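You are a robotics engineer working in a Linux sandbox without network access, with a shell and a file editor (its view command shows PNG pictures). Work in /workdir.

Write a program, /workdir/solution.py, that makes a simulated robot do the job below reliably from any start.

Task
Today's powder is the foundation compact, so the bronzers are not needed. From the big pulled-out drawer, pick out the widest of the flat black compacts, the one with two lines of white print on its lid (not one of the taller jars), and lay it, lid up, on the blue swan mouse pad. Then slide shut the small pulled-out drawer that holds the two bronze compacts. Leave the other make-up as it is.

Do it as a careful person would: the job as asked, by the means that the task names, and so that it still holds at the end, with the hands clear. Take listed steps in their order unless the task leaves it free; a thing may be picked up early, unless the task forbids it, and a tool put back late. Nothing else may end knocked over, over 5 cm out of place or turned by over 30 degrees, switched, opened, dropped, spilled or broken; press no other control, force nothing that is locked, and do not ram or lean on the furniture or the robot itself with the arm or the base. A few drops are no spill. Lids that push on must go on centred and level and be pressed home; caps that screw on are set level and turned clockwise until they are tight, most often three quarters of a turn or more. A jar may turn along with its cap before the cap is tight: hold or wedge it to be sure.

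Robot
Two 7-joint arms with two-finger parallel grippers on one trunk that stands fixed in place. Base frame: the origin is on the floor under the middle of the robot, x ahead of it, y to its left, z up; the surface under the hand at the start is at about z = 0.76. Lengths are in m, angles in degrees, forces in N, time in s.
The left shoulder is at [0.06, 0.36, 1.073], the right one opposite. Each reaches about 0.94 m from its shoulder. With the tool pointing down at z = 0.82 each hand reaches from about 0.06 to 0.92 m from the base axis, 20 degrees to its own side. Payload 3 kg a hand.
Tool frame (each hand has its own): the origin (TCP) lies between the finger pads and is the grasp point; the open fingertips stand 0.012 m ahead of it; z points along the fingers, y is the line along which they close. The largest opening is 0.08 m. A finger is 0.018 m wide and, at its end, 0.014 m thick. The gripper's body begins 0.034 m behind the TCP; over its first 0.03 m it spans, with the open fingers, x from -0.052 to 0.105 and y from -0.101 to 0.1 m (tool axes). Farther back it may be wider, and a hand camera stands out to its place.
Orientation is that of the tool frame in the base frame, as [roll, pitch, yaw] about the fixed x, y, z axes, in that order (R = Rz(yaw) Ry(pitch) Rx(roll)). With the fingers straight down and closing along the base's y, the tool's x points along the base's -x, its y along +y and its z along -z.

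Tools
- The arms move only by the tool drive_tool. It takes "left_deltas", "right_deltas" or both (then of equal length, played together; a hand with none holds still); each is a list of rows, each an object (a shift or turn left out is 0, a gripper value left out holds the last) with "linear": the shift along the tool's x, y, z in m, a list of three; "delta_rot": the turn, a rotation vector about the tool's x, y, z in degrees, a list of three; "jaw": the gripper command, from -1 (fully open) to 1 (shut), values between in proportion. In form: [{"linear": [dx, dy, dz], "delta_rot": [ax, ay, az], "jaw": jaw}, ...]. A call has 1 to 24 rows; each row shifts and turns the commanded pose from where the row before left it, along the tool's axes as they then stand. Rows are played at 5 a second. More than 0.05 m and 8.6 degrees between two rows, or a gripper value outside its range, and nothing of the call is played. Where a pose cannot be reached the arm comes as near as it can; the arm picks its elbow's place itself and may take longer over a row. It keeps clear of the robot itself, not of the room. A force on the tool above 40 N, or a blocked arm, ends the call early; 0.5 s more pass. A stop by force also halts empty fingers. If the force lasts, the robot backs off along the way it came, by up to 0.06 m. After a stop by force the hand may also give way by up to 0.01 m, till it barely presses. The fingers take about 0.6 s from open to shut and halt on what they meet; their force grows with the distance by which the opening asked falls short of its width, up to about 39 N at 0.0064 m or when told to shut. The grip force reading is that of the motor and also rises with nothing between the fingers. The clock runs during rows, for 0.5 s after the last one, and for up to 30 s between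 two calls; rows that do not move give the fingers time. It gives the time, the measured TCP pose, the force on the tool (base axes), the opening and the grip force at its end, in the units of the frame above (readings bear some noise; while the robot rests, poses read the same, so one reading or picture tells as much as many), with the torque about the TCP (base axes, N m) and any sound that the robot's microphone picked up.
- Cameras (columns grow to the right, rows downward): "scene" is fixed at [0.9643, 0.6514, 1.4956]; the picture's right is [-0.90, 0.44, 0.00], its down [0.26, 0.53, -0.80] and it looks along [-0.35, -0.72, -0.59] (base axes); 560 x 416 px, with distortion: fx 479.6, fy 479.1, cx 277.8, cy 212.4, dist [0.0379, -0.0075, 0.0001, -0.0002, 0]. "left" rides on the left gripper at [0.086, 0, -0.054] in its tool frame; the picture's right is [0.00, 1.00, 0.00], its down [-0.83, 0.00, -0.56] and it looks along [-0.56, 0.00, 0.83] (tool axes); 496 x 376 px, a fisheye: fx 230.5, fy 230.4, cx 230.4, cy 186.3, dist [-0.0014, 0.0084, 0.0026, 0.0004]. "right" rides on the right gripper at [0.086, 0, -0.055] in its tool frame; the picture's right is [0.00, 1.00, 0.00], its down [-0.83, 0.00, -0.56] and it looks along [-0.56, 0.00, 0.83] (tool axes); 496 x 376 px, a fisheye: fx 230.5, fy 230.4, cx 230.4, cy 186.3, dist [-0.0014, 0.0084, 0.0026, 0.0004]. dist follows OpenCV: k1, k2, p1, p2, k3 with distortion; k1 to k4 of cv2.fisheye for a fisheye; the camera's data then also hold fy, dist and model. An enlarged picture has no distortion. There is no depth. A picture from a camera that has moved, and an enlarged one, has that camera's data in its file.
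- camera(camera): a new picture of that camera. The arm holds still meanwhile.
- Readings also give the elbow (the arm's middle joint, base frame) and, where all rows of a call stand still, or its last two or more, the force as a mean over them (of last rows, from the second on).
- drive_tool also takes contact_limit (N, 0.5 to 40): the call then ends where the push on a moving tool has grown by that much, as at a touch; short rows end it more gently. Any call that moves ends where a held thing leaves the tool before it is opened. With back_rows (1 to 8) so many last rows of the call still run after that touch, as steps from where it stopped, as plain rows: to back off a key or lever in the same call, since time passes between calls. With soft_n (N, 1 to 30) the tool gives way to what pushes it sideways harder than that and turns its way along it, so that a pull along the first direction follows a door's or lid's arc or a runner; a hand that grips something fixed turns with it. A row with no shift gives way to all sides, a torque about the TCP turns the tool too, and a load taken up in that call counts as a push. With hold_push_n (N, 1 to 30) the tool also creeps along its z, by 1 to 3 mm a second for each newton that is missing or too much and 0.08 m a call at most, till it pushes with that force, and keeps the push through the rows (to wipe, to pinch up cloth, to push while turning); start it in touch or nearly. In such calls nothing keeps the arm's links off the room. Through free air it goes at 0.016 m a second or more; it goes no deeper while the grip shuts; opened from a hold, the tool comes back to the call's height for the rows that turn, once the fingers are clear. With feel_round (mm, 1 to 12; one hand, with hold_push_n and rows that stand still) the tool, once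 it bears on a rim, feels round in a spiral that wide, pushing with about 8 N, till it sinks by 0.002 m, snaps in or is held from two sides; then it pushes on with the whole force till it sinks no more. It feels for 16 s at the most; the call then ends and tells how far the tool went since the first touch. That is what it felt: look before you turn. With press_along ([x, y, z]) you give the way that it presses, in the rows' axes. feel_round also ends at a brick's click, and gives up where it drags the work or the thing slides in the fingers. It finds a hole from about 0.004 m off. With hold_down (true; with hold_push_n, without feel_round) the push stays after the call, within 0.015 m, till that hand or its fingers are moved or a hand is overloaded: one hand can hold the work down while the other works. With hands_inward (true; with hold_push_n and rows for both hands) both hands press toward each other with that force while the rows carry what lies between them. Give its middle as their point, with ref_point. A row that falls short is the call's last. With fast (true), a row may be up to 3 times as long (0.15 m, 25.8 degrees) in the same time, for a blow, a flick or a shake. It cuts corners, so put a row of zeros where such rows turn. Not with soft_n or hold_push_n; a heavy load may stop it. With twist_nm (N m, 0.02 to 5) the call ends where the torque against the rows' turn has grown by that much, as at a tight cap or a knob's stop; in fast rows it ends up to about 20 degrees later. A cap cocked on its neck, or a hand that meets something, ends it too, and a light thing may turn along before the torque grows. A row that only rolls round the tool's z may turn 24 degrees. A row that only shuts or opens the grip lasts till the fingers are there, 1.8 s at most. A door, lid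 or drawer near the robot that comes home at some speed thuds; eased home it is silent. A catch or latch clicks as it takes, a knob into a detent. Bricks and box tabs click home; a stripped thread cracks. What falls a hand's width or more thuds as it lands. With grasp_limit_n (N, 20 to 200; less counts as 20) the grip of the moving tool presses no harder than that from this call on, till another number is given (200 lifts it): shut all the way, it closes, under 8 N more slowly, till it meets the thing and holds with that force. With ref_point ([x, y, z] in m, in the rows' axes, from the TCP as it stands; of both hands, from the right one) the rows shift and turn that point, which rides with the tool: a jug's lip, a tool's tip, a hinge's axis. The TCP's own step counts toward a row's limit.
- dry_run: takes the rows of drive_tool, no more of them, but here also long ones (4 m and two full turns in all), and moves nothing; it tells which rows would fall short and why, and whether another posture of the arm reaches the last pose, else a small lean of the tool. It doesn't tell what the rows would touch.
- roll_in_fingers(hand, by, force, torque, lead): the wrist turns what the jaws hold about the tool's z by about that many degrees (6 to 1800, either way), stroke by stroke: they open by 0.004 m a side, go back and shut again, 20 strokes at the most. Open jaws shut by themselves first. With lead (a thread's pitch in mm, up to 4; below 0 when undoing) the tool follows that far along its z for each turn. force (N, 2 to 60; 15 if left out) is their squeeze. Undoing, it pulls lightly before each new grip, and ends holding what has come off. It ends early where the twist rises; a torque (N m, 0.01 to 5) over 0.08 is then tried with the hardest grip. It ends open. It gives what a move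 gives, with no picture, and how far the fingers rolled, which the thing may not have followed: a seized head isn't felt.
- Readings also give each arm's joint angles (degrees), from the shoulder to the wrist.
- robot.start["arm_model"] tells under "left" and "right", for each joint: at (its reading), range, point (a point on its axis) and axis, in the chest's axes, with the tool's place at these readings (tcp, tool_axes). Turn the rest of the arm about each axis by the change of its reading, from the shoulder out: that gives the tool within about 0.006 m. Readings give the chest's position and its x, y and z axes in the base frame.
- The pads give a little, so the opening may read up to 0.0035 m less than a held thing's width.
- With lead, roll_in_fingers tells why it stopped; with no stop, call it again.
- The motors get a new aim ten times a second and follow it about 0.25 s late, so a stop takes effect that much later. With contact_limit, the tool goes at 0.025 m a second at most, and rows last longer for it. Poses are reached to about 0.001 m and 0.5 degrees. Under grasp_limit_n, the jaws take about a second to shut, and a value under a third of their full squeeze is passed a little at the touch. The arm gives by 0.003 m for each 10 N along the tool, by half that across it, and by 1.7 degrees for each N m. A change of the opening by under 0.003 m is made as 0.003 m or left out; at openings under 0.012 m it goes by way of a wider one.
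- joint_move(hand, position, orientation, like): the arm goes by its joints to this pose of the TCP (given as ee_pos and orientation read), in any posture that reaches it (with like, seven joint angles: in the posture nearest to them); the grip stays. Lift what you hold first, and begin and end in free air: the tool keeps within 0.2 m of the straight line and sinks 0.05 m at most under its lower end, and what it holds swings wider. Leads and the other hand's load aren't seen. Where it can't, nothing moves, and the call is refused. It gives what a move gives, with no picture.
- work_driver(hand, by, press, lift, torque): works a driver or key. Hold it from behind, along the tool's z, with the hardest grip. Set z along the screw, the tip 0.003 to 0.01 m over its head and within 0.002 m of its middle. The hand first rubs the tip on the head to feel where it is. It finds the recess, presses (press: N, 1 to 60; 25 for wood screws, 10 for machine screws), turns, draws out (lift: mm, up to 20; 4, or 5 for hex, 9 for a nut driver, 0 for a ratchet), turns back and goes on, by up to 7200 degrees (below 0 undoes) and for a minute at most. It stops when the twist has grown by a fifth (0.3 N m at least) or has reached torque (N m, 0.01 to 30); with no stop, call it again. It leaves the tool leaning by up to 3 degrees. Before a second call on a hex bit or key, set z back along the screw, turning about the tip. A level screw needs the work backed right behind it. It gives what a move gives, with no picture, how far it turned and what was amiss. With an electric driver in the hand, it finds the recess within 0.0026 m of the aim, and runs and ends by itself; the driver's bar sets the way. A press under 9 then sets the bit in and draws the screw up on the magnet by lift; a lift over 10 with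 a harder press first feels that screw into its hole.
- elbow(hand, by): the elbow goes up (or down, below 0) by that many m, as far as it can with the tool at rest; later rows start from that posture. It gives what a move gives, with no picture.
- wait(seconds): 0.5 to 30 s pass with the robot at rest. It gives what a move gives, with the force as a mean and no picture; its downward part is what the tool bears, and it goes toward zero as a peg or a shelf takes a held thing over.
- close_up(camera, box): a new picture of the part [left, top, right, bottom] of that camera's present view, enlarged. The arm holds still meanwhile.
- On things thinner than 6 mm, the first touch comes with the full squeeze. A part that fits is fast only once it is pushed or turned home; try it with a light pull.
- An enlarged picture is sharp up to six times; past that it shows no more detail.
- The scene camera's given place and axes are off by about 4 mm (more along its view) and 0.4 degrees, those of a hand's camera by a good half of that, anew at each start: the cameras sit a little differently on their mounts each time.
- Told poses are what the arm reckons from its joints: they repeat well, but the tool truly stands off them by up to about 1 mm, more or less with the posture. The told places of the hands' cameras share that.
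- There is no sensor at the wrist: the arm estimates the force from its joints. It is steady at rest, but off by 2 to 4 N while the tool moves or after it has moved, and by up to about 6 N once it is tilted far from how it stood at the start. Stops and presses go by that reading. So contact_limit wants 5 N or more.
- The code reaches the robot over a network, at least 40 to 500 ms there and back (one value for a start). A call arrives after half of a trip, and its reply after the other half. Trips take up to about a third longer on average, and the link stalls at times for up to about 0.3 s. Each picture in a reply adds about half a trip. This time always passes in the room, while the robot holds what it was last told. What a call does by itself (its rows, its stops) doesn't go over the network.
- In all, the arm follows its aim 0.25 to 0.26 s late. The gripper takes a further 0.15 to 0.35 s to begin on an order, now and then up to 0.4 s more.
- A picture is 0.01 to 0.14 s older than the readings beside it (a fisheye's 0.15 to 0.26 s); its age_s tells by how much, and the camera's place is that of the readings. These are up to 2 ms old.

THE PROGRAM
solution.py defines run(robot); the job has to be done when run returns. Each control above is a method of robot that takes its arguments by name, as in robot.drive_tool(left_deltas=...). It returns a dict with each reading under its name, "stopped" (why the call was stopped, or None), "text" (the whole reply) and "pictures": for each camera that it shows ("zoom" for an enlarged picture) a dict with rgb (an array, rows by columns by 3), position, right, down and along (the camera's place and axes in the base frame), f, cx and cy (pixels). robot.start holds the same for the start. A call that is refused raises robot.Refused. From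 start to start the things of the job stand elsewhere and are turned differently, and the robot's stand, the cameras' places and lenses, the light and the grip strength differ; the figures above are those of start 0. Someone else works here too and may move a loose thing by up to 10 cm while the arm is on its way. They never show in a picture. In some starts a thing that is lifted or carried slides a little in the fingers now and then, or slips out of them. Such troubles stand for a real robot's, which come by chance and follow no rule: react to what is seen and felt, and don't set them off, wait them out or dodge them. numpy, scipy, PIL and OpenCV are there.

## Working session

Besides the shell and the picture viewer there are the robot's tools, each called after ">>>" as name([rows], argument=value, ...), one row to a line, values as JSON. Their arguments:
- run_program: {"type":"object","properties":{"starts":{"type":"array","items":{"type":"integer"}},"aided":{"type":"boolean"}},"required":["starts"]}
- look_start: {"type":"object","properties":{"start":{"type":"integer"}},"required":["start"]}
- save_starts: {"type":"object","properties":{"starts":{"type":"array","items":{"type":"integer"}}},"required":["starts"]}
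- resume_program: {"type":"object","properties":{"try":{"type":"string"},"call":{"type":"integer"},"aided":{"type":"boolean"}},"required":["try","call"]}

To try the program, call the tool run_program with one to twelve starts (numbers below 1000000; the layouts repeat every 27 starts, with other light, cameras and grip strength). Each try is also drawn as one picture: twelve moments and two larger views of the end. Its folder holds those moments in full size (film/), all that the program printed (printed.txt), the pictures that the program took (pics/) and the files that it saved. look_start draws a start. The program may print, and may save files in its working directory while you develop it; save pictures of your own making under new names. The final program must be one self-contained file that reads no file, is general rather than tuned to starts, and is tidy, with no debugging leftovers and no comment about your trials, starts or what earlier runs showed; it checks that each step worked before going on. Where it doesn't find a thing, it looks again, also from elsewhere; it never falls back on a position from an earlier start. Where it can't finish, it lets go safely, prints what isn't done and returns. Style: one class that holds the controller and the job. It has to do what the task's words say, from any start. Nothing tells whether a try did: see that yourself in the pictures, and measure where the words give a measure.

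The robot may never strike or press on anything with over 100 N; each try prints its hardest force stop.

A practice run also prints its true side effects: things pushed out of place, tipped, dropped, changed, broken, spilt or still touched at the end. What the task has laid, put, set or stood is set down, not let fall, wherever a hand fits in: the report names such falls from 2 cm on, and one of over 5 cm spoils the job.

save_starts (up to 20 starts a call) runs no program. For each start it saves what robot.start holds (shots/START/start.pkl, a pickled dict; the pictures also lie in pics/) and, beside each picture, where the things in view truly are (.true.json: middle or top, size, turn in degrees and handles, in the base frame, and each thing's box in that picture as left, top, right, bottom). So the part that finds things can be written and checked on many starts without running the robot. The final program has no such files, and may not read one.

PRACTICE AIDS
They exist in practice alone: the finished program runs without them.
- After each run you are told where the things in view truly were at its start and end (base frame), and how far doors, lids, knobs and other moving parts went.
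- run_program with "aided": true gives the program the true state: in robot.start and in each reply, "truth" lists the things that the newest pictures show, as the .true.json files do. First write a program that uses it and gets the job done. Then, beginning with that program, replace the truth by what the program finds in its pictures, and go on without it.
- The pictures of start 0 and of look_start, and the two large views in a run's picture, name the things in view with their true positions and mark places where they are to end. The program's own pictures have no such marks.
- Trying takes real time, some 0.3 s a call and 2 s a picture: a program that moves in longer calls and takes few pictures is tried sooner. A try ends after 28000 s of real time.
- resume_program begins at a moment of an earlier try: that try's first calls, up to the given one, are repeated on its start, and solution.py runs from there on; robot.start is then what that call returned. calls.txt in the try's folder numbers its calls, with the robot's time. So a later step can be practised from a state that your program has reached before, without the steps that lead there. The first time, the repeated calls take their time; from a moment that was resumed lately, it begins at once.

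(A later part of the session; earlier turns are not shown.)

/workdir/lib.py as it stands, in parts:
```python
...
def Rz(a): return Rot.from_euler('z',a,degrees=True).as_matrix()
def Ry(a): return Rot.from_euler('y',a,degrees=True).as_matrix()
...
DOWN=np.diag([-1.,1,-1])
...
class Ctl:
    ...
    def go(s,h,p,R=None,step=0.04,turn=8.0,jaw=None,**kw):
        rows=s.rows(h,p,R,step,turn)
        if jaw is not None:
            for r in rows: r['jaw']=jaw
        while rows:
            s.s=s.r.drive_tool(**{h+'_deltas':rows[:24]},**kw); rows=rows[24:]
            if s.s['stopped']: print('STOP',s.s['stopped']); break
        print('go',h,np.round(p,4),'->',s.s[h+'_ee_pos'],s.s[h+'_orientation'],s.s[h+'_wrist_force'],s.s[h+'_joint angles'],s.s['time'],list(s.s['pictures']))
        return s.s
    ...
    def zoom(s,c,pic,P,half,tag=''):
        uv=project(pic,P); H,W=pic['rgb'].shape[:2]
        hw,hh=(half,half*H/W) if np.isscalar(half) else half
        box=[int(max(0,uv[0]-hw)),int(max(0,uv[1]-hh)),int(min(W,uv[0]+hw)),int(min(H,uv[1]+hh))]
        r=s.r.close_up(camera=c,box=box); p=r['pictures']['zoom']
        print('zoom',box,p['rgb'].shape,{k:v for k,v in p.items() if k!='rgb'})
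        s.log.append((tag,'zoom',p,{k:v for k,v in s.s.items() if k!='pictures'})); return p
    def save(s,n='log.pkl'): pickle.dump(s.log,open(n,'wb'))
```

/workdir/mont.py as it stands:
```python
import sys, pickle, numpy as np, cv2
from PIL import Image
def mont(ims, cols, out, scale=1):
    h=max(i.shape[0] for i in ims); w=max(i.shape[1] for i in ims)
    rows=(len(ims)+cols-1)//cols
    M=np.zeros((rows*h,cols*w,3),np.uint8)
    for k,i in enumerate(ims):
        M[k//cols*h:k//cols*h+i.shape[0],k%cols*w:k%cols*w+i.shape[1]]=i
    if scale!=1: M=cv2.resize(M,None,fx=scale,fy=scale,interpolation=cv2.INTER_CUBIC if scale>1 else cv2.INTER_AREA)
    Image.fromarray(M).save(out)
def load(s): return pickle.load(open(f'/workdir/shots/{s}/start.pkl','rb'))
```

View /workdir/v/a.png

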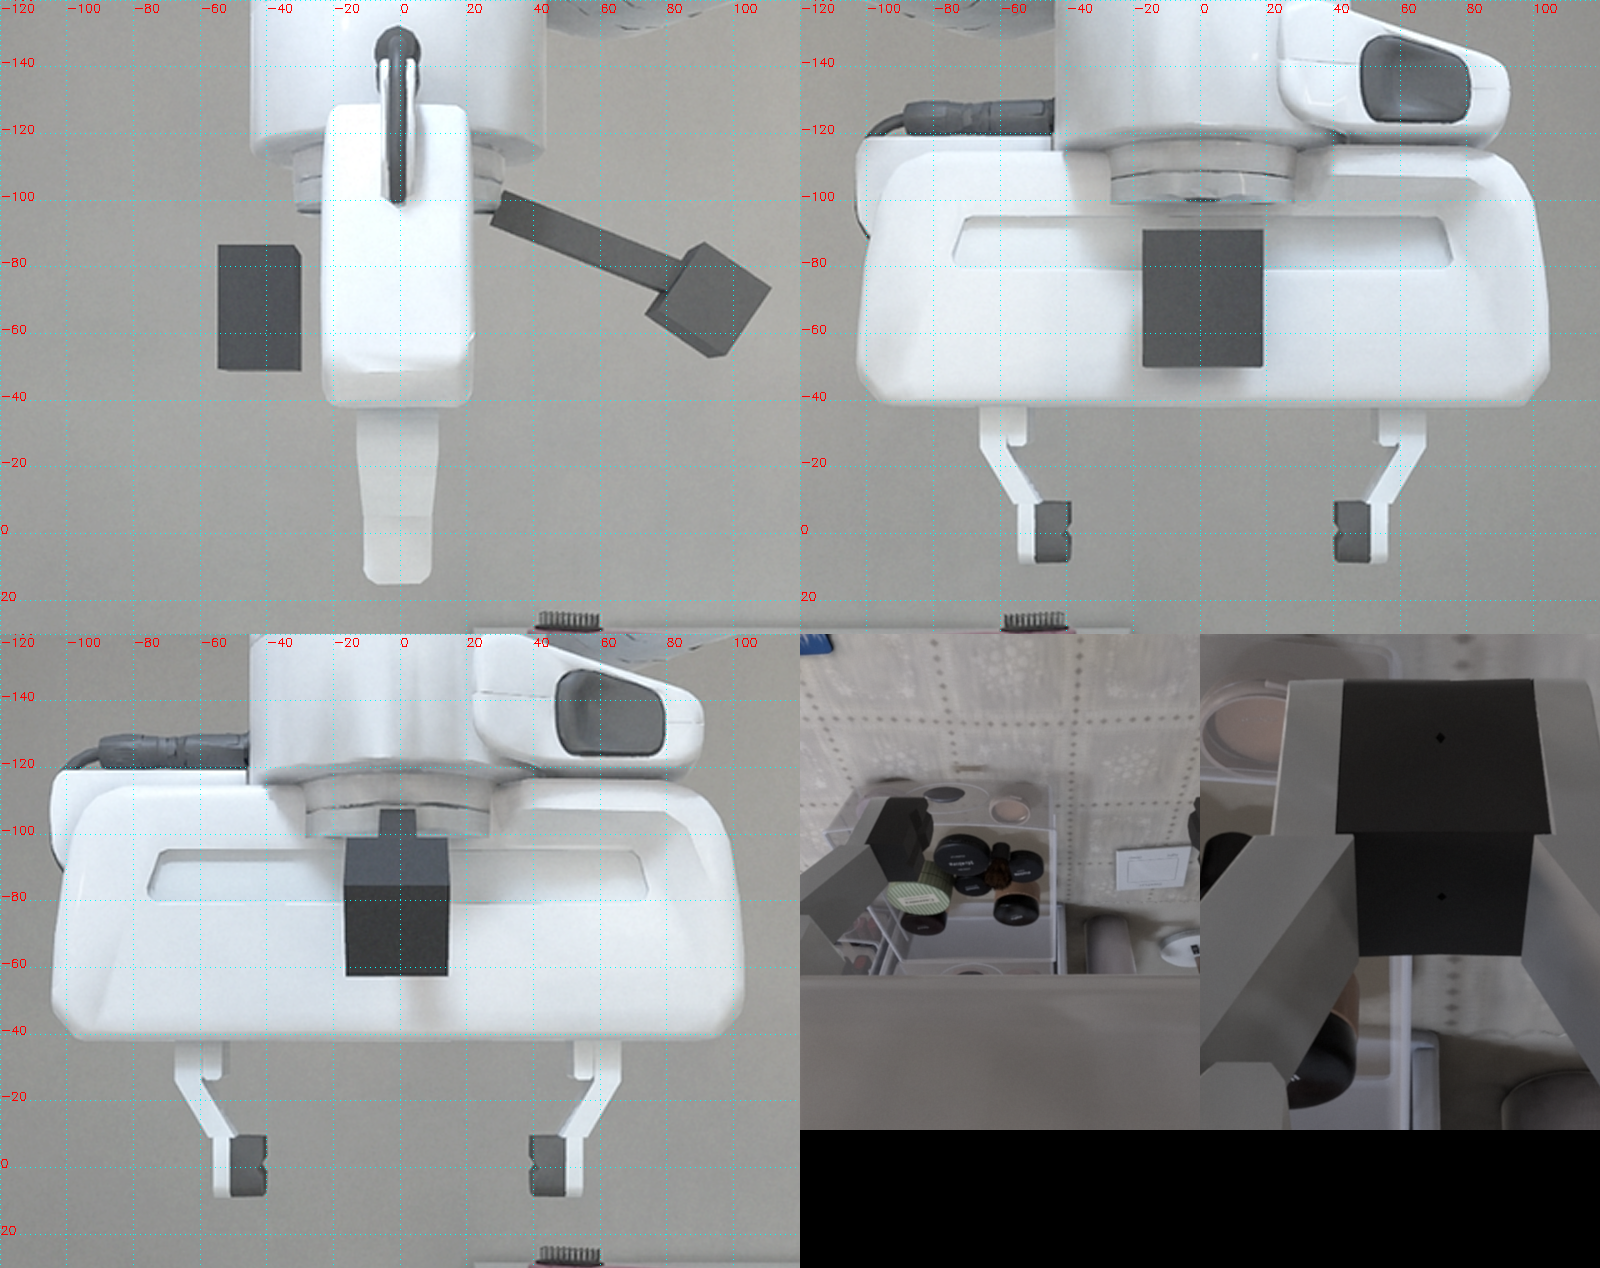

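```bash
cd /workdir; sed -i "s/^        print('zoom',box.*$//; s/,list(s.s\['pictures'\]))/)/" lib.py; cat > job.py <<'E'
SH={'left':np.array([0.06,0.36,1.073]),'right':np.array([0.06,-0.36,1.073])}
def stretch(h,p,R):
    z=R[:,2]; d=np.asarray(p)-0.207*z-SH[h]; a=d@z
    return np.hypot(np.linalg.norm(d-a*z)-0.088,a)
def run(robot):
    c=Ctl(robot); T={}
    def upd(r,tag):
        for t in r.get('truth') or []:
            T[t['name']]=t
        g=lambda n:(T[n].get('centre',T[n].get('top')),T[n].get('yaw'),T[n].get('tilt')) if n in T else None
        print('   truth',tag,g('large black compact'),g('swan mouse pad'))
    upd(robot.start,'start')
    comp=lambda:np.array(T['large black compact']['centre'])
    pad=lambda:np.array(T['swan mouse pad'].get('top',T['swan mouse pad'].get('centre')))
    def shot(h,tag,P=None,half=None):
        r=robot.camera(camera=h); upd(r,tag); p=r['pictures'][h]
        c.log.append((tag,h,p,{k:v for k,v in r.items() if k!='pictures'}))
        if P is not None: c.zoom(h,p,P,(half,half),tag+'z')
        return p
    c.go('right',[0.40,-0.62,1.2],DOWN)
    C=comp()
    c.go('left',[C[0]-0.07,C[1]+0.04,1.03],DOWN); shot('left','A',C+[0.01,0,0],115)
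    C=comp()
    Rg=Rz(-48)@DOWN
    G=np.array([C[0],C[1],0.787])
    for tilt in np.arange(0,25,0.5):
        Rg=Rz(-48)@Ry(-tilt)@DOWN
        if stretch('left',G,Rg)<0.713: break
    print('tilt',tilt,stretch('left',G,Rg))
    c.go('left',G+[-0.02,0.02,0.16],Rg); shot('left','B',C,120)
    C=comp(); G=np.array([C[0],C[1],0.787])
    c.go('left',G+[0,0,0.06],Rg); shot('left','C',C,115)
    if np.linalg.norm(comp()-C)>0.002: print('MOVED LATE'); c.save(); return
    c.go('left',G+[0,0,0.024],Rg,step=0.015);c.go('left',G+[0,0,0.024],Rg); shot('left','D',C,125)
    if np.linalg.norm(comp()-C)>0.002: print('MOVED LATE'); c.save(); return
    r=c.go('left',G,Rg,step=0.004,contact_limit=6)
    upd(r,'down')
    r=c.s=robot.drive_tool(left_deltas=[{'jaw':1}]); print('grip',r['left_opening'],r['left_grip_force'],r['left_wrist_force'],r['left_ee_pos'])
    upd(r,'grip')
    r=c.go('left',G+[0,0,0.09],Rg,step=0.015); print('lift',r['left_opening'],r['left_grip_force']); shot('left','E')
    P=pad(); P[2]=0.779
    d=P-SH['left']; yaw=np.degrees(np.arctan2(d[1],d[0])); n=np.hypot(d[0],d[1])
    if n>0.785: P[:2]-=d[:2]/n*min(n-0.785,0.05)
    Rp=Rz(yaw+48)@Rg
    r=c.go('left',[P[0],P[1],G[2]+0.09],Rp,step=0.025); print('carry',r['left_opening'],r['left_grip_force']); shot('left','F')
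    r=c.go('left',P+[0,0,0.015],Rp,step=0.02); upd(r,'low')
    r=c.go('left',P-[0,0,0.01],Rp,step=0.002,contact_limit=5); print(r['left_opening'],r['left_grip_force']); upd(r,'set')
    r=c.s=robot.drive_tool(left_deltas=[{'jaw':-1}])
    c.go('left',P+[0,0,0.03],Rp,step=0.01)
    c.go('left',P+[0,0,0.2],Rp); shot('left','G')
    c.go('left',[0.4,0.45,1.15],DOWN)
    D=T['upper narrow unit middle drawer']; K=np.array(D['handles'][0]); ax=-np.array(D['axis']); ax/=np.linalg.norm(ax)
    E=K+ax*0.15; d=E-SH['right']; yaw=np.degrees(np.arctan2(d[1],d[0]))
    Rk=Rz(yaw)@Ry(-65)@DOWN
    print('stretch',stretch('right',E-0.012*Rk[:,2],Rk))
    c.go('right',[K[0]-0.15,K[1]-0.06,1.16],Ry(-15)@DOWN); shot('right','H',K+[0.07,0,0],90)
    c.go('right',K-ax*0.10+[0,0,0.04],Rz(yaw)@Ry(-40)@DOWN); shot('right','I',K+[0.07,0,0],110)
    c.go('right',K-ax*0.035,Rk,jaw=1)
    for k in range(4):
        r=c.go('right',K+ax*(0.04*k+0.04)-0.012*Rk[:,2],Rk,step=0.005,contact_limit=10); upd(r,'push')
        print(T['upper narrow unit middle drawer']['now'],[l for l in r['text'].split('\n') if 'ound' in l or 'reach' in l])
        if r['stopped']: break
    c.go('right',K-ax*0.0,Rk)
    c.go('right',[K[0]-0.1,K[1]-0.06,1.16],Ry(-15)@DOWN,jaw=-1); shot('right','J',K+[0.15,0,0],70)
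    c.save()
E
cat lib.py job.py > solution.py
```

```text
(no output)
```

>>> run_program(starts=[0,13], aided=true)

```text
start 0: the program ran to its end; ended at 60 s after 42 calls; force stops 0; side effects: none; picture: runs/006_start0/film.png
truly, at the start (base frame, m): large black compact middle [0.768, 0.175, 0.778], turned -88.0 degrees; swan mouse pad top [0.372, 0.002, 0.764], turned -178.0 degrees; upper narrow unit middle drawer middle [0.902, -0.056, 1.008], slid to 0.15 (shut 0.0, open 0.176); sunny bronzer compact lid middle [0.878, -0.027, 1.011], turned to -0.0 degrees (shut 0.0, open 115.0); sunny bronzer compact middle [0.878, -0.027, 1.001], turned -78.0 degrees; amber bronzer compact lid middle [0.938, -0.086, 1.011], turned to -0.0 degrees (shut 0.0, open 115.0); nail polish cap middle [0.981, -0.282, 0.961], turned -73.0 degrees; amber bronzer compact middle [0.938, -0.086, 1.001], turned -78.0 degrees; nail polish cap middle [0.987, -0.243, 0.961], turned -67.0 degrees; nail polish cap middle [0.99, -0.343, 0.961], turned -101.0 degrees; nail polish cap middle [0.981, -0.391, 0.961], turned -65.0 degrees; lipstick middle [0.997, -0.097, 1.058], turned -75.0 degrees; nail polish bottle middle [0.981, -0.282, 0.944], turned -73.0 degrees; stopwatch middle [0.622, -0.167, 0.769], turned -94.0 degrees; nail polish bottle middle [0.987, -0.243, 0.944], turned -67.0 degrees; nail polish bottle middle [0.99, -0.343, 0.944], turned -101.0 degrees
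truly, at the end (base frame, m): large black compact middle [0.372, 0.001, 0.77], turned -89.0 degrees; swan mouse pad top [0.372, 0.002, 0.764], turned -178.0 degrees; upper narrow unit middle drawer middle [1.069, -0.062, 1.008], slid to 0.0 (shut 0.0, open 0.176); lipstick middle [1.027, -0.093, 1.06], turned -77.0 degrees; lipstick middle [1.035, -0.043, 1.06], turned -102.0 degrees; lipstick middle [1.031, -0.008, 1.06], turned -96.0 degrees; lipstick cap middle [1.044, -0.089, 1.059], turned -77.0 degrees; nail polish cap middle [0.987, -0.243, 0.961], turned -67.0 degrees; brush rinse bottle cap middle [0.968, -0.172, 0.913], turned -90.0 degrees; lipstick cap middle [1.052, -0.047, 1.059], turned -102.0 degrees; nail polish cap middle [0.981, -0.282, 0.961], turned -73.0 degrees; lipstick cap middle [1.047, -0.01, 1.059], turned -96.0 degrees; perfume roller cap middle [0.987, 0.093, 1.009], turned 87.0 degrees; sunny bronzer compact lid middle [1.045, -0.033, 1.011], turned to -0.0 degrees (shut 0.0, open 115.0); nail polish bottle middle [0.987, -0.243, 0.944], turned -67.0 degrees; mascara middle [1.025, -0.098, 0.953], turned -92.0 degrees
truly, parts that move: upper narrow unit middle drawer slides from 0 (shut) to 176 (open) mm: 150 at the start, -0 to 150 on the way, 0 at the end; sunny bronzer compact lid turns from 0 (shut) to 115 (open) degrees: -0 at the start, -0 to -0 on the way, -0 at the end; amber bronzer compact lid turns from 0 (shut) to 115 (open) degrees: -0 at the start, -0 to -0 on the way, -0 at the end; little peach compact lid turns from 0 (shut) to 115 (open) degrees: -0 at the start, -0 to -0 on the way, -0 at the end; large black compact lid turns from 0 (shut) to 115 (open) degrees: -0 at the start, -0 to -0 on the way, -0 at the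 end; large unit bottom drawer slides from 0 (shut) to 306 (open) mm: 301 at the start, 301 to 301 on the way, 301 at the end; grey compact lid turns from 0 (shut) to 115 (open) degrees: -0 at the start, -0 to -0 on the way, -0 at the end; lilac compact lid turns from 0 (shut) to 115 (open) degrees: -0 at the start, -0 to -0 on the way, -0 at the end
 -> [0.3713, 0.002, 0.8091] [180.0, 0.1, 131.0] [-0.7, 0.9, -2.8] [26.9, 19.4, 19.3, 141.3, -17.6, 21.2, 12.7] 30.4
go left [0.372 0.002 0.979] -> [0.372, 0.0019, 0.9794] [180.0, 0.1, 131.0] [0.6, 0.3, -1.6] [21.7, -5.8, 27.2, 139.4, 3.7, 45.7, -2.8] 32.1
   truth G ([0.372, 0.001, 0.77], -89.0, 0) ([0.372, 0.002, 0.762], -177.0, 0)
go left [0.4  0.45 1.15] -> [0.3977, 0.4497, 1.15] [-179.6, -0.1, -179.8] [0.3, -0.2, -0.2] [-6.6, -38.4, -6.8, 142.5, -4.0, 76.0, -10.8] 35.8
stretch 0.6945016747749257
go right [ 0.638 -0.111  1.16 ] -> [0.6376, -0.1105, 1.1604] [-179.9, 14.6, 179.8] [0.0, -2.7, -0.4] [8.4, 4.5, 17.1, 103.8, -8.9, 59.0, 29.2] 39.5
   truth H ([0.372, 0.001, 0.77], -89.0, 0) ([0.372, 0.002, 0.764], -178.0, None)
go right [ 0.6881 -0.047   1.055 ] -> [0.689, -0.0464, 1.0552] [180.0, 40.1, -160.6] [1.1, -1.6, -1.1] [12.6, 15.9, 12.1, 115.2, -32.5, 10.7, 33.6] 41.8
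   truth I ([0.372, 0.001, 0.77], -89.0, 0) ([0.372, 0.002, 0.764], -178.0, None)
go right [ 0.753  -0.0496  1.015 ] -> [0.7521, -0.0497, 1.016] [-179.5, 65.3, -160.5] [-1.4, 1.5, 0.2] [63.7, 47.9, -55.8, 107.7, -28.2, -32.7, 59.3] 44.6
go right [ 0.8177 -0.0561  1.0201] -> [0.8192, -0.0573, 1.0195] [179.8, 64.9, -161.3] [-0.1, 0.8, 0.0] [46.3, 49.3, -42.5, 90.2, -38.0, -25.4, 62.6] 48.1
   truth push ([0.372, 0.001, 0.77], -89.0, 0) ([0.372, 0.002, 0.764], -178.0, None)
0.0987 []
go right [ 0.8577 -0.0577  1.0201] -> [0.8575, -0.0568, 1.0199] [179.7, 64.9, -161.4] [-1.1, 0.0, -0.3] [33.8, 51.5, -29.4, 77.5, -45.8, -18.5, 63.4] 50.4
   truth push ([0.372, 0.001, 0.77], -89.0, 0) ([0.372, 0.002, 0.764], -178.0, None)
0.0601 []
go right [ 0.8976 -0.0593  1.0201] -> [0.8977, -0.0594, 1.0205] [-180.0, 64.8, -160.6] [0.3, -1.4, -0.2] [16.2, 56.4, -3.8, 63.4, -52.6, -7.8, 52.9] 53.0
   truth push ([0.372, 0.001, 0.77], -89.0, 0) ([0.372, 0.002, 0.764], -178.0, None)
0.0206 []
go right [ 0.9376 -0.0609  1.0201] -> [0.9367, -0.0607, 1.0221] [-179.4, 65.6, -160.6] [-3.1, 1.0, 0.1] [8.8, 68.6, 14.9, 45.3, -47.7, 2.3, 32.9] 55.3
   truth push ([0.372, 0.001, 0.77], -89.0, 0) ([0.372, 0.002, 0.764], -178.0, None)
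-0.0 []
go right [ 0.788 -0.051  1.015] -> [0.7888, -0.0514, 1.0142] [179.8, 64.8, -160.8] [-0.7, -0.6, -1.1] [56.4, 51.3, -53.5, 97.0, -37.2, -30.5, 68.5] 57.1
go right [ 0.688 -0.111  1.16 ] -> [0.6872, -0.1103, 1.1595] [-180.0, 14.8, 179.8] [2.6, 0.0, -1.7] [5.5, 13.1, 19.7, 93.1, -11.9, 61.4, 28.9] 59.6
   truth J ([0.372, 0.001, 0.77], -89.0, 0) ([0.372, 0.002, 0.764], -178.0, None)

start 13: the program ran to its end; ended at 56 s after 42 calls; force stops 0; side effects: none; picture: runs/006_start13/film.png
truly, at the start (base frame, m): large black compact middle [0.818, 0.025, 0.778], turned -88.0 degrees; swan mouse pad top [0.408, -0.077, 0.764], turned -176.0 degrees; upper narrow unit middle drawer middle [0.952, -0.206, 1.008], slid to 0.15 (shut 0.0, open 0.176)
truly, at the end (base frame, m): large black compact middle [0.407, -0.077, 0.77], turned -94.0 degrees; swan mouse pad top [0.408, -0.077, 0.764], turned -176.0 degrees; upper narrow unit middle drawer middle [1.119, -0.211, 1.008], slid to 0.0 (shut 0.0, open 0.176); lipstick middle [1.079, -0.242, 1.06], turned -77.0 degrees; lipstick middle [1.09, -0.195, 1.06], turned -100.0 degrees; lipstick middle [1.083, -0.157, 1.06], turned -97.0 degrees; lipstick cap middle [1.095, -0.238, 1.059], turned -77.0 degrees; nail polish cap middle [1.037, -0.393, 0.961], turned -67.0 degrees; brush rinse bottle cap middle [1.018, -0.322, 0.913], turned -90.0 degrees; nail polish cap middle [1.031, -0.432, 0.961], turned -73.0 degrees; lipstick cap middle [1.106, -0.198, 1.06], turned -100.0 degrees; perfume roller cap middle [1.037, -0.057, 1.009], turned 87.0 degrees; lipstick cap middle [1.1, -0.159, 1.059], turned -97.0 degrees; nail polish bottle middle [1.037, -0.393, 0.944], turned -67.0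 degrees; sunny bronzer compact lid middle [1.095, -0.182, 1.011], turned to -0.0 degrees (shut 0.0, open 115.0); mascara middle [1.075, -0.248, 0.953], turned -92.0 degrees
truly, parts that move: upper narrow unit middle drawer slides from 0 (shut) to 176 (open) mm: 150 at the start, -0 to 150 on the way, 0 at the end; little peach compact lid turns from 0 (shut) to 115 (open) degrees: -0 at the start, -0 to -0 on the way, -0 at the end; large black compact lid turns from 0 (shut) to 115 (open) degrees: -0 at the start, -0 to 0.2 on the way, -0 at the end; large unit bottom drawer slides from 0 (shut) to 306 (open) mm: 301 at the start, 300.9 to 301.2 on the way, 301.2 at the end; grey compact lid turns from 0 (shut) to 115 (open) degrees: -0 at the start, -0 to -0 on the way, -0 at the end; lilac compact lid turns from 0 (shut) to 115 (open) degrees: -0 at the start, -0 to -0 on the way, -0 at the end; small black compact lid turns from 0 (shut) to 115 (open) degrees: -0 at the start, -0 to -0 on the way, -0 at the end; sunny bronzer compact lid turns from 0 (shut) to 115 (open) degrees: -0 at the start, -0 to -0 on the way, -0 at the end
.8089] [-179.9, 10.7, 128.5] [1.1, -0.5, -0.5] [38.9, 26.7, 10.1, 131.3, -17.7, 12.2, 13.0] 28.3
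go left [ 0.408 -0.077  0.979] -> [0.4069, -0.0766, 0.9785] [179.8, 11.0, 128.7] [1.2, -0.6, -1.9] [31.6, 4.3, 20.0, 131.7, -3.1, 33.3, 2.5] 29.9
   truth G ([0.407, -0.077, 0.77], -94.0, 0) ([0.408, -0.077, 0.762], -175.0, 0)
go left [0.4  0.45 1.15] -> [0.3993, 0.4496, 1.1504] [179.9, 0.1, -179.8] [-0.1, -0.4, -0.5] [0.5, -39.1, -12.1, 142.3, -7.9, 76.1, -6.9] 33.7
stretch 0.7061868732970611
go right [ 0.688 -0.261  1.16 ] -> [0.688, -0.2611, 1.1606] [179.8, 14.7, 179.8] [-2.0, -1.0, -0.2] [7.5, 4.8, 2.1, 103.5, -2.9, 57.3, 11.0] 36.8
   truth H ([0.407, -0.077, 0.77], -94.0, 0) ([0.408, -0.077, 0.764], -176.0, None)
go right [ 0.7381 -0.197   1.055 ] -> [0.7377, -0.1965, 1.055] [-179.7, 40.4, -170.4] [-1.0, -0.2, 1.2] [12.6, 14.7, -0.4, 118.0, -15.6, 7.3, 17.5] 38.6
   truth I ([0.407, -0.077, 0.77], -94.0, 0) ([0.408, -0.077, 0.764], -176.0, None)
go right [ 0.803  -0.1996  1.015 ] -> [0.8036, -0.2, 1.0142] [179.7, 64.6, -170.8] [-1.2, -3.1, 0.5] [33.4, 37.1, -28.1, 109.8, -12.7, -29.5, 26.6] 40.6
go right [ 0.8672 -0.2044  1.0201] -> [0.867, -0.2038, 1.0211] [-179.4, 65.0, -170.2] [-2.1, -3.8, -0.3] [23.3, 43.9, -20.5, 93.2, -18.2, -22.0, 29.1] 43.9
   truth push ([0.407, -0.077, 0.77], -94.0, 0) ([0.408, -0.077, 0.764], -176.0, None)
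0.1024 []
go right [ 0.9072 -0.206   1.0201] -> [0.9064, -0.2068, 1.0199] [179.9, 65.3, -170.8] [-2.5, -1.6, 0.5] [16.2, 49.8, -13.6, 80.8, -21.4, -16.8, 29.3] 46.4
   truth push ([0.407, -0.077, 0.77], -94.0, 0) ([0.408, -0.077, 0.764], -176.0, None)
0.0627 []
go right [ 0.9472 -0.2076  1.0201] -> [0.9468, -0.2073, 1.0201] [179.6, 64.9, -170.9] [-3.6, -4.5, 1.1] [8.1, 57.7, -2.5, 64.7, -24.8, -8.2, 25.5] 48.9
   truth push ([0.407, -0.077, 0.77], -94.0, 0) ([0.408, -0.077, 0.764], -176.0, None)
0.0226 []
go right [ 0.9871 -0.2092  1.0201] -> [0.9878, -0.2084, 1.0216] [179.6, 65.1, -170.8] [-5.8, -0.1, 1.1] [4.1, 75.0, 11.7, 34.2, -22.8, 6.5, 11.6] 51.3
   truth push ([0.407, -0.077, 0.77], -94.0, 0) ([0.408, -0.077, 0.764], -176.0, None)
-0.0 []
go right [ 0.838 -0.201  1.015] -> [0.8384, -0.2007, 1.0135] [-179.5, 65.1, -170.0] [-1.4, -0.7, 0.6] [32.8, 43.3, -32.2, 99.9, -22.2, -27.2, 38.8] 53.1
go right [ 0.738 -0.261  1.16 ] -> [0.7386, -0.2607, 1.1602] [180.0, 15.0, 179.6] [-0.1, 0.2, -1.6] [-10.5, 14.8, 22.1, 91.5, -9.5, 60.2, 14.3] 56.0
   truth J ([0.407, -0.077, 0.77], -94.0, 0) ([0.408, -0.077, 0.764], -176.0, None)
```

```bash
cd /workdir; for s in 0 13; do head -32 runs/006_start$s/printed.txt | cut -c1-190; done; python -c "
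from mont import *
ims=[]
for s in (0,13):
    D={l[0]:l[2] for l in pickle.load(open(f'runs/006_start{s}/log.pkl','rb'))}
    ims+=[D[k]['rgb'] for k in ['Az','Bz','Cz','Dz']]
mont(ims,4,'v/a.png',0.9)
ims=[]
for s in (0,13):
    D={l[0]:l[2] for l in pickle.load(open(f'runs/006_start{s}/log.pkl','rb'))}
    ims+=[D[k]['rgb'] for k in ['F','Hz','Iz','Jz']]
mont(ims,4,'v/b.png',0.9)
"
```

```text
   truth start ([0.768, 0.175, 0.778], -88.0, 0) ([0.372, 0.002, 0.764], -178.0, None)
go right [ 0.4  -0.62  1.2 ] -> [0.3996, -0.6204, 1.2006] [179.9, 0.1, -180.0] [-0.6, -1.8, -1.4] [-11.9, -25.8, -20.9, 124.0, -8.9, 80.5, -29.3] 2.9
go left [0.698 0.215 1.03 ] -> [0.698, 0.215, 1.0308] [180.0, 0.0, 180.0] [-1.6, 0.1, -2.0] [6.5, 20.6, 7.3, 96.9, -2.9, 62.8, 14.6] 5.0
   truth A ([0.768, 0.175, 0.778], -88.0, 0) ([0.372, 0.002, 0.764], -178.0, None)
tilt 0.0 0.6486002463156875
go left [0.748 0.195 0.947] -> [0.7474, 0.1958, 0.9465] [179.9, 0.2, 131.9] [-1.2, 0.6, -1.2] [2.8, 35.6, 13.4, 86.7, -9.0, 58.6, -29.7] 7.5
   truth B ([0.768, 0.175, 0.778], -88.0, 0) ([0.372, 0.002, 0.764], -178.0, None)
go left [0.768 0.175 0.847] -> [0.7678, 0.1742, 0.8476] [-179.9, -0.2, 132.1] [-0.4, 1.0, -0.1] [5.9, 48.7, 11.7, 79.4, -11.0, 53.3, -27.5] 9.5
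   truth C ([0.768, 0.175, 0.778], -88.0, 0) ([0.372, 0.002, 0.764], -178.0, None)
go left [0.768 0.175 0.811] -> [0.7682, 0.1752, 0.8106] [-179.9, -0.2, 132.1] [-0.5, 2.7, -0.5] [6.2, 52.3, 11.1, 78.7, -11.5, 50.3, -27.4] 11.4
go left [0.768 0.175 0.811] -> [0.768, 0.1754, 0.8106] [179.9, 0.3, 132.1] [-0.5, 2.0, -0.9] [6.1, 52.0, 11.2, 79.4, -11.5, 49.4, -27.4] 12.3
   truth D ([0.768, 0.175, 0.778], -88.0, 0) ([0.372, 0.002, 0.764], -178.0, None)
go left [0.768 0.175 0.787] -> [0.7684, 0.1748, 0.7877] [-180.0, -0.1, 131.7] [-1.3, 1.0, -0.1] [6.5, 54.8, 10.8, 77.9, -11.8, 48.5, -27.6] 14.9
   truth down ([0.768, 0.175, 0.778], -88.0, 0) ([0.372, 0.002, 0.764], -178.0, None)
grip 0.0758 39.1 [-1.5, 0.9, -0.3] [0.7683, 0.175, 0.7874]
   truth grip ([0.768, 0.175, 0.778], -88.0, 0) ([0.372, 0.002, 0.764], -178.0, None)
go left [0.768 0.175 0.877] -> [0.7677, 0.1751, 0.8759] [-179.9, -0.1, 131.8] [-0.2, -0.3, -4.2] [5.6, 45.9, 12.1, 79.9, -10.5, 55.5, -28.2] 18.4
lift 0.0758 38.9
   truth E ([0.768, 0.174, 0.868], -88.0, 0) ([0.372, 0.002, 0.764], -178.0, None)
go left [0.372 0.002 0.877] -> [0.3726, 0.0012, 0.8753] [179.9, 0.1, 131.3] [1.2, 0.8, -1.5] [23.5, 8.7, 24.7, 142.3, -7.6, 29.9, 5.8] 23.0
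carry 0.0758 38.8
   truth F ([0.372, 0.001, 0.866], -88.0, 0) ([0.372, 0.002, 0.762], -177.0, 0)
go left [0.372 0.002 0.794] -> [0.372, 0.0016, 0.7942] [179.9, 0.0, 130.8] [-1.5, 0.7, -2.6] [28.4, 21.9, 17.5, 140.5, -19.7, 19.6, 14.1] 25.1
   truth low ([0.372, 0.001, 0.785], -89.0, 0) ([0.372, 0.002, 0.762], -177.0, 0)
STOP stopped in row 10 (left hand): the force on the tool changed by as much as was asked; the commanded pose now lies on the row's line, as far along as the tool got
go left [0.372 0.002 0.769] -> [0.3722, 0.0016, 0.7788] [180.0, 0.0, 131.0] [-0.7, 1.5, -1.3] [29.7, 24.4, 15.7, 139.8, -21.4, 17.7, 15.5] 27.8
0.0758 38.9
   truth set ([0.372, 0.001, 0.77], -89.0, 0) ([0.372, 0.002, 0.762], -177.0, 0)
go left [0.372 0.002 0.809] -> [0.3713, 0.002, 0.8091] [180.0, 0.1, 131.0] [-0.7, 0.9, -2.8] [26.9, 19.4, 19.3, 141.3, -17.6, 21.2, 12.7] 30.4
go left [0.372 0.002 0.979] -> [0.372, 0.0019, 0.9794] [180.0, 0.1, 131.0] [0.6, 0.3, -1.6] [21.7, -5.8, 27.2, 139.4, 3.7, 45.7, -2.8] 32.1
   truth G ([0.372, 0.001, 0.77], -89.0, 0) ([0.372, 0.002, 0.762], -177.0, 0)
go left [0.4  0.45 1.15] -> [0.3977, 0.4497, 1.15] [-179.6, -0.1, -179.8] [0.3, -0.2, -0.2] [-6.6, -38.4, -6.8, 142.5, -4.0, 76.0, -10.8] 35.8
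   truth start ([0.818, 0.025, 0.778], -88.0, 0) ([0.408, -0.077, 0.764], -176.0, None)
go right [ 0.4  -0.62  1.2 ] -> [0.3993, -0.62, 1.2007] [179.9, 0.1, 180.0] [-0.2, 0.2, 1.5] [-9.4, -26.4, -22.8, 124.1, -9.9, 80.6, -28.4] 2.4
go left [0.748 0.065 1.03 ] -> [0.7478, 0.0646, 1.0309] [180.0, -0.1, -180.0] [-0.1, -1.0, -0.6] [20.9, 40.9, 3.7, 64.2, -2.5, 75.0, 24.3] 4.5
   truth A ([0.818, 0.025, 0.778], -88.0, 0) ([0.408, -0.077, 0.764], -176.0, None)
tilt 11.0 0.7129273313636972
go left [0.798 0.045 0.947] -> [0.7988, 0.0447, 0.9467] [179.9, 10.9, 131.9] [0.8, -0.8, 0.2] [14.3, 51.0, 12.9, 63.0, -6.2, 57.0, -23.5] 6.9
   truth B ([0.818, 0.025, 0.778], -88.0, 0) ([0.408, -0.077, 0.764], -176.0, None)
go left [0.818 0.025 0.847] -> [0.8177, 0.0252, 0.8463] [-180.0, 11.1, 132.1] [1.4, -1.7, -1.7] [17.3, 67.1, 11.6, 48.5, -7.0, 55.0, -23.4] 8.8
   truth C ([0.818, 0.025, 0.778], -88.0, 0) ([0.408, -0.077, 0.764], -176.0, None)
go left [0.818 0.025 0.811] -> [0.8186, 0.0252, 0.8115] [-180.0, 11.2, 132.1] [1.7, -0.6, -0.4] [17.8, 71.6, 11.3, 45.4, -7.1, 53.5, -23.8] 10.4
go left [0.818 0.025 0.811] -> [0.8176, 0.0241, 0.811] [-180.0, 11.2, 132.1] [2.0, -0.2, -0.3] [17.8, 71.5, 11.3, 45.7, -7.1, 53.3, -23.7] 11.3
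   truth D ([0.818, 0.025, 0.778], -88.0, 0) ([0.408, -0.077, 0.764], -176.0, None)
go left [0.818 0.025 0.787] -> [0.8177, 0.0251, 0.7865] [180.0, 10.7, 132.1] [-0.4, -1.0, -1.4] [18.4, 75.7, 11.0, 41.3, -7.1, 53.9, -24.0] 13.7
   truth down ([0.818, 0.025, 0.778], -88.0, 0) ([0.408, -0.077, 0.764], -176.0, None)
grip 0.0759 24.7 [0.1, -1.4, -2.0] [0.8177, 0.0253, 0.7864]
   truth grip ([0.818, 0.025, 0.778], -88.0, 0) ([0.408, -0.077, 0.764], -176.0, None)
go left [0.818 0.025 0.877] -> [0.8181, 0.0253, 0.8768] [180.0, 10.9, 132.1] [1.1, 0.1, -3.3] [17.3, 64.6, 11.6, 48.6, -6.7, 57.6, -23.3] 17.6
lift 0.0759 24.7
   truth E ([0.818, 0.024, 0.869], -88.0, 0) ([0.408, -0.077, 0.764], -176.0, None)
go left [ 0.408 -0.077  0.877] -> [0.4079, -0.076, 0.8758] [-180.0, 11.3, 128.4] [1.2, -0.5, -2.4] [34.9, 17.0, 15.2, 133.6, -12.2, 19.1, 8.7] 21.9
carry 0.0759 25.1
   truth F ([0.407, -0.076, 0.864], -94.0, 2) ([0.408, -0.077, 0.762], -175.0, 0)
go left [ 0.408 -0.077  0.794] -> [0.4083, -0.077, 0.7939] [-180.0, 11.2, 128.4] [1.6, -1.2, -2.6] [40.5, 28.9, 8.3, 130.9, -18.9, 9.9, 14.1] 23.7
   truth low ([0.408, -0.077, 0.782], -94.0, 2) ([0.408, -0.077, 0.762], -175.0, 0)
STOP stopped in row 8 (left hand): the force on the tool changed by as much as was asked; the commanded pose now lies on the row's line, as far along as the tool got
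go left [ 0.408 -0.077  0.769] -> [0.4077, -0.0774, 0.7823] [-180.0, 11.1, 128.4] [0.0, 0.3, -1.0] [41.4, 30.6, 7.3, 130.3, -19.4, 8.7, 14.7] 25.9
0.0759 25.1
   truth set ([0.407, -0.077, 0.771], -94.0, 1) ([0.408, -0.077, 0.762], -175.0, 0)
go left [ 0.408 -0.077  0.809] -> [0.4085, -0.0773, 0.8089] [-179.9, 10.7, 128.5] [1.1, -0.5, -0.5] [38.9, 26.7, 10.1, 131.3, -17.7, 12.2, 13.0] 28.3
go left [ 0.408 -0.077  0.979] -> [0.4069, -0.0766, 0.9785] [179.8, 11.0, 128.7] [1.2, -0.6, -1.9] [31.6, 4.3, 20.0, 131.7, -3.1, 33.3, 2.5] 29.9
   truth G ([0.407, -0.077, 0.77], -94.0, 0) ([0.408, -0.077, 0.762], -175.0, 0)
go left [0.4  0.45 1.15] -> [0.3993, 0.4496, 1.1504] [179.9, 0.1, -179.8] [-0.1, -0.4, -0.5] [0.5, -39.1, -12.1, 142.3, -7.9, 76.1, -6.9] 33.7
```

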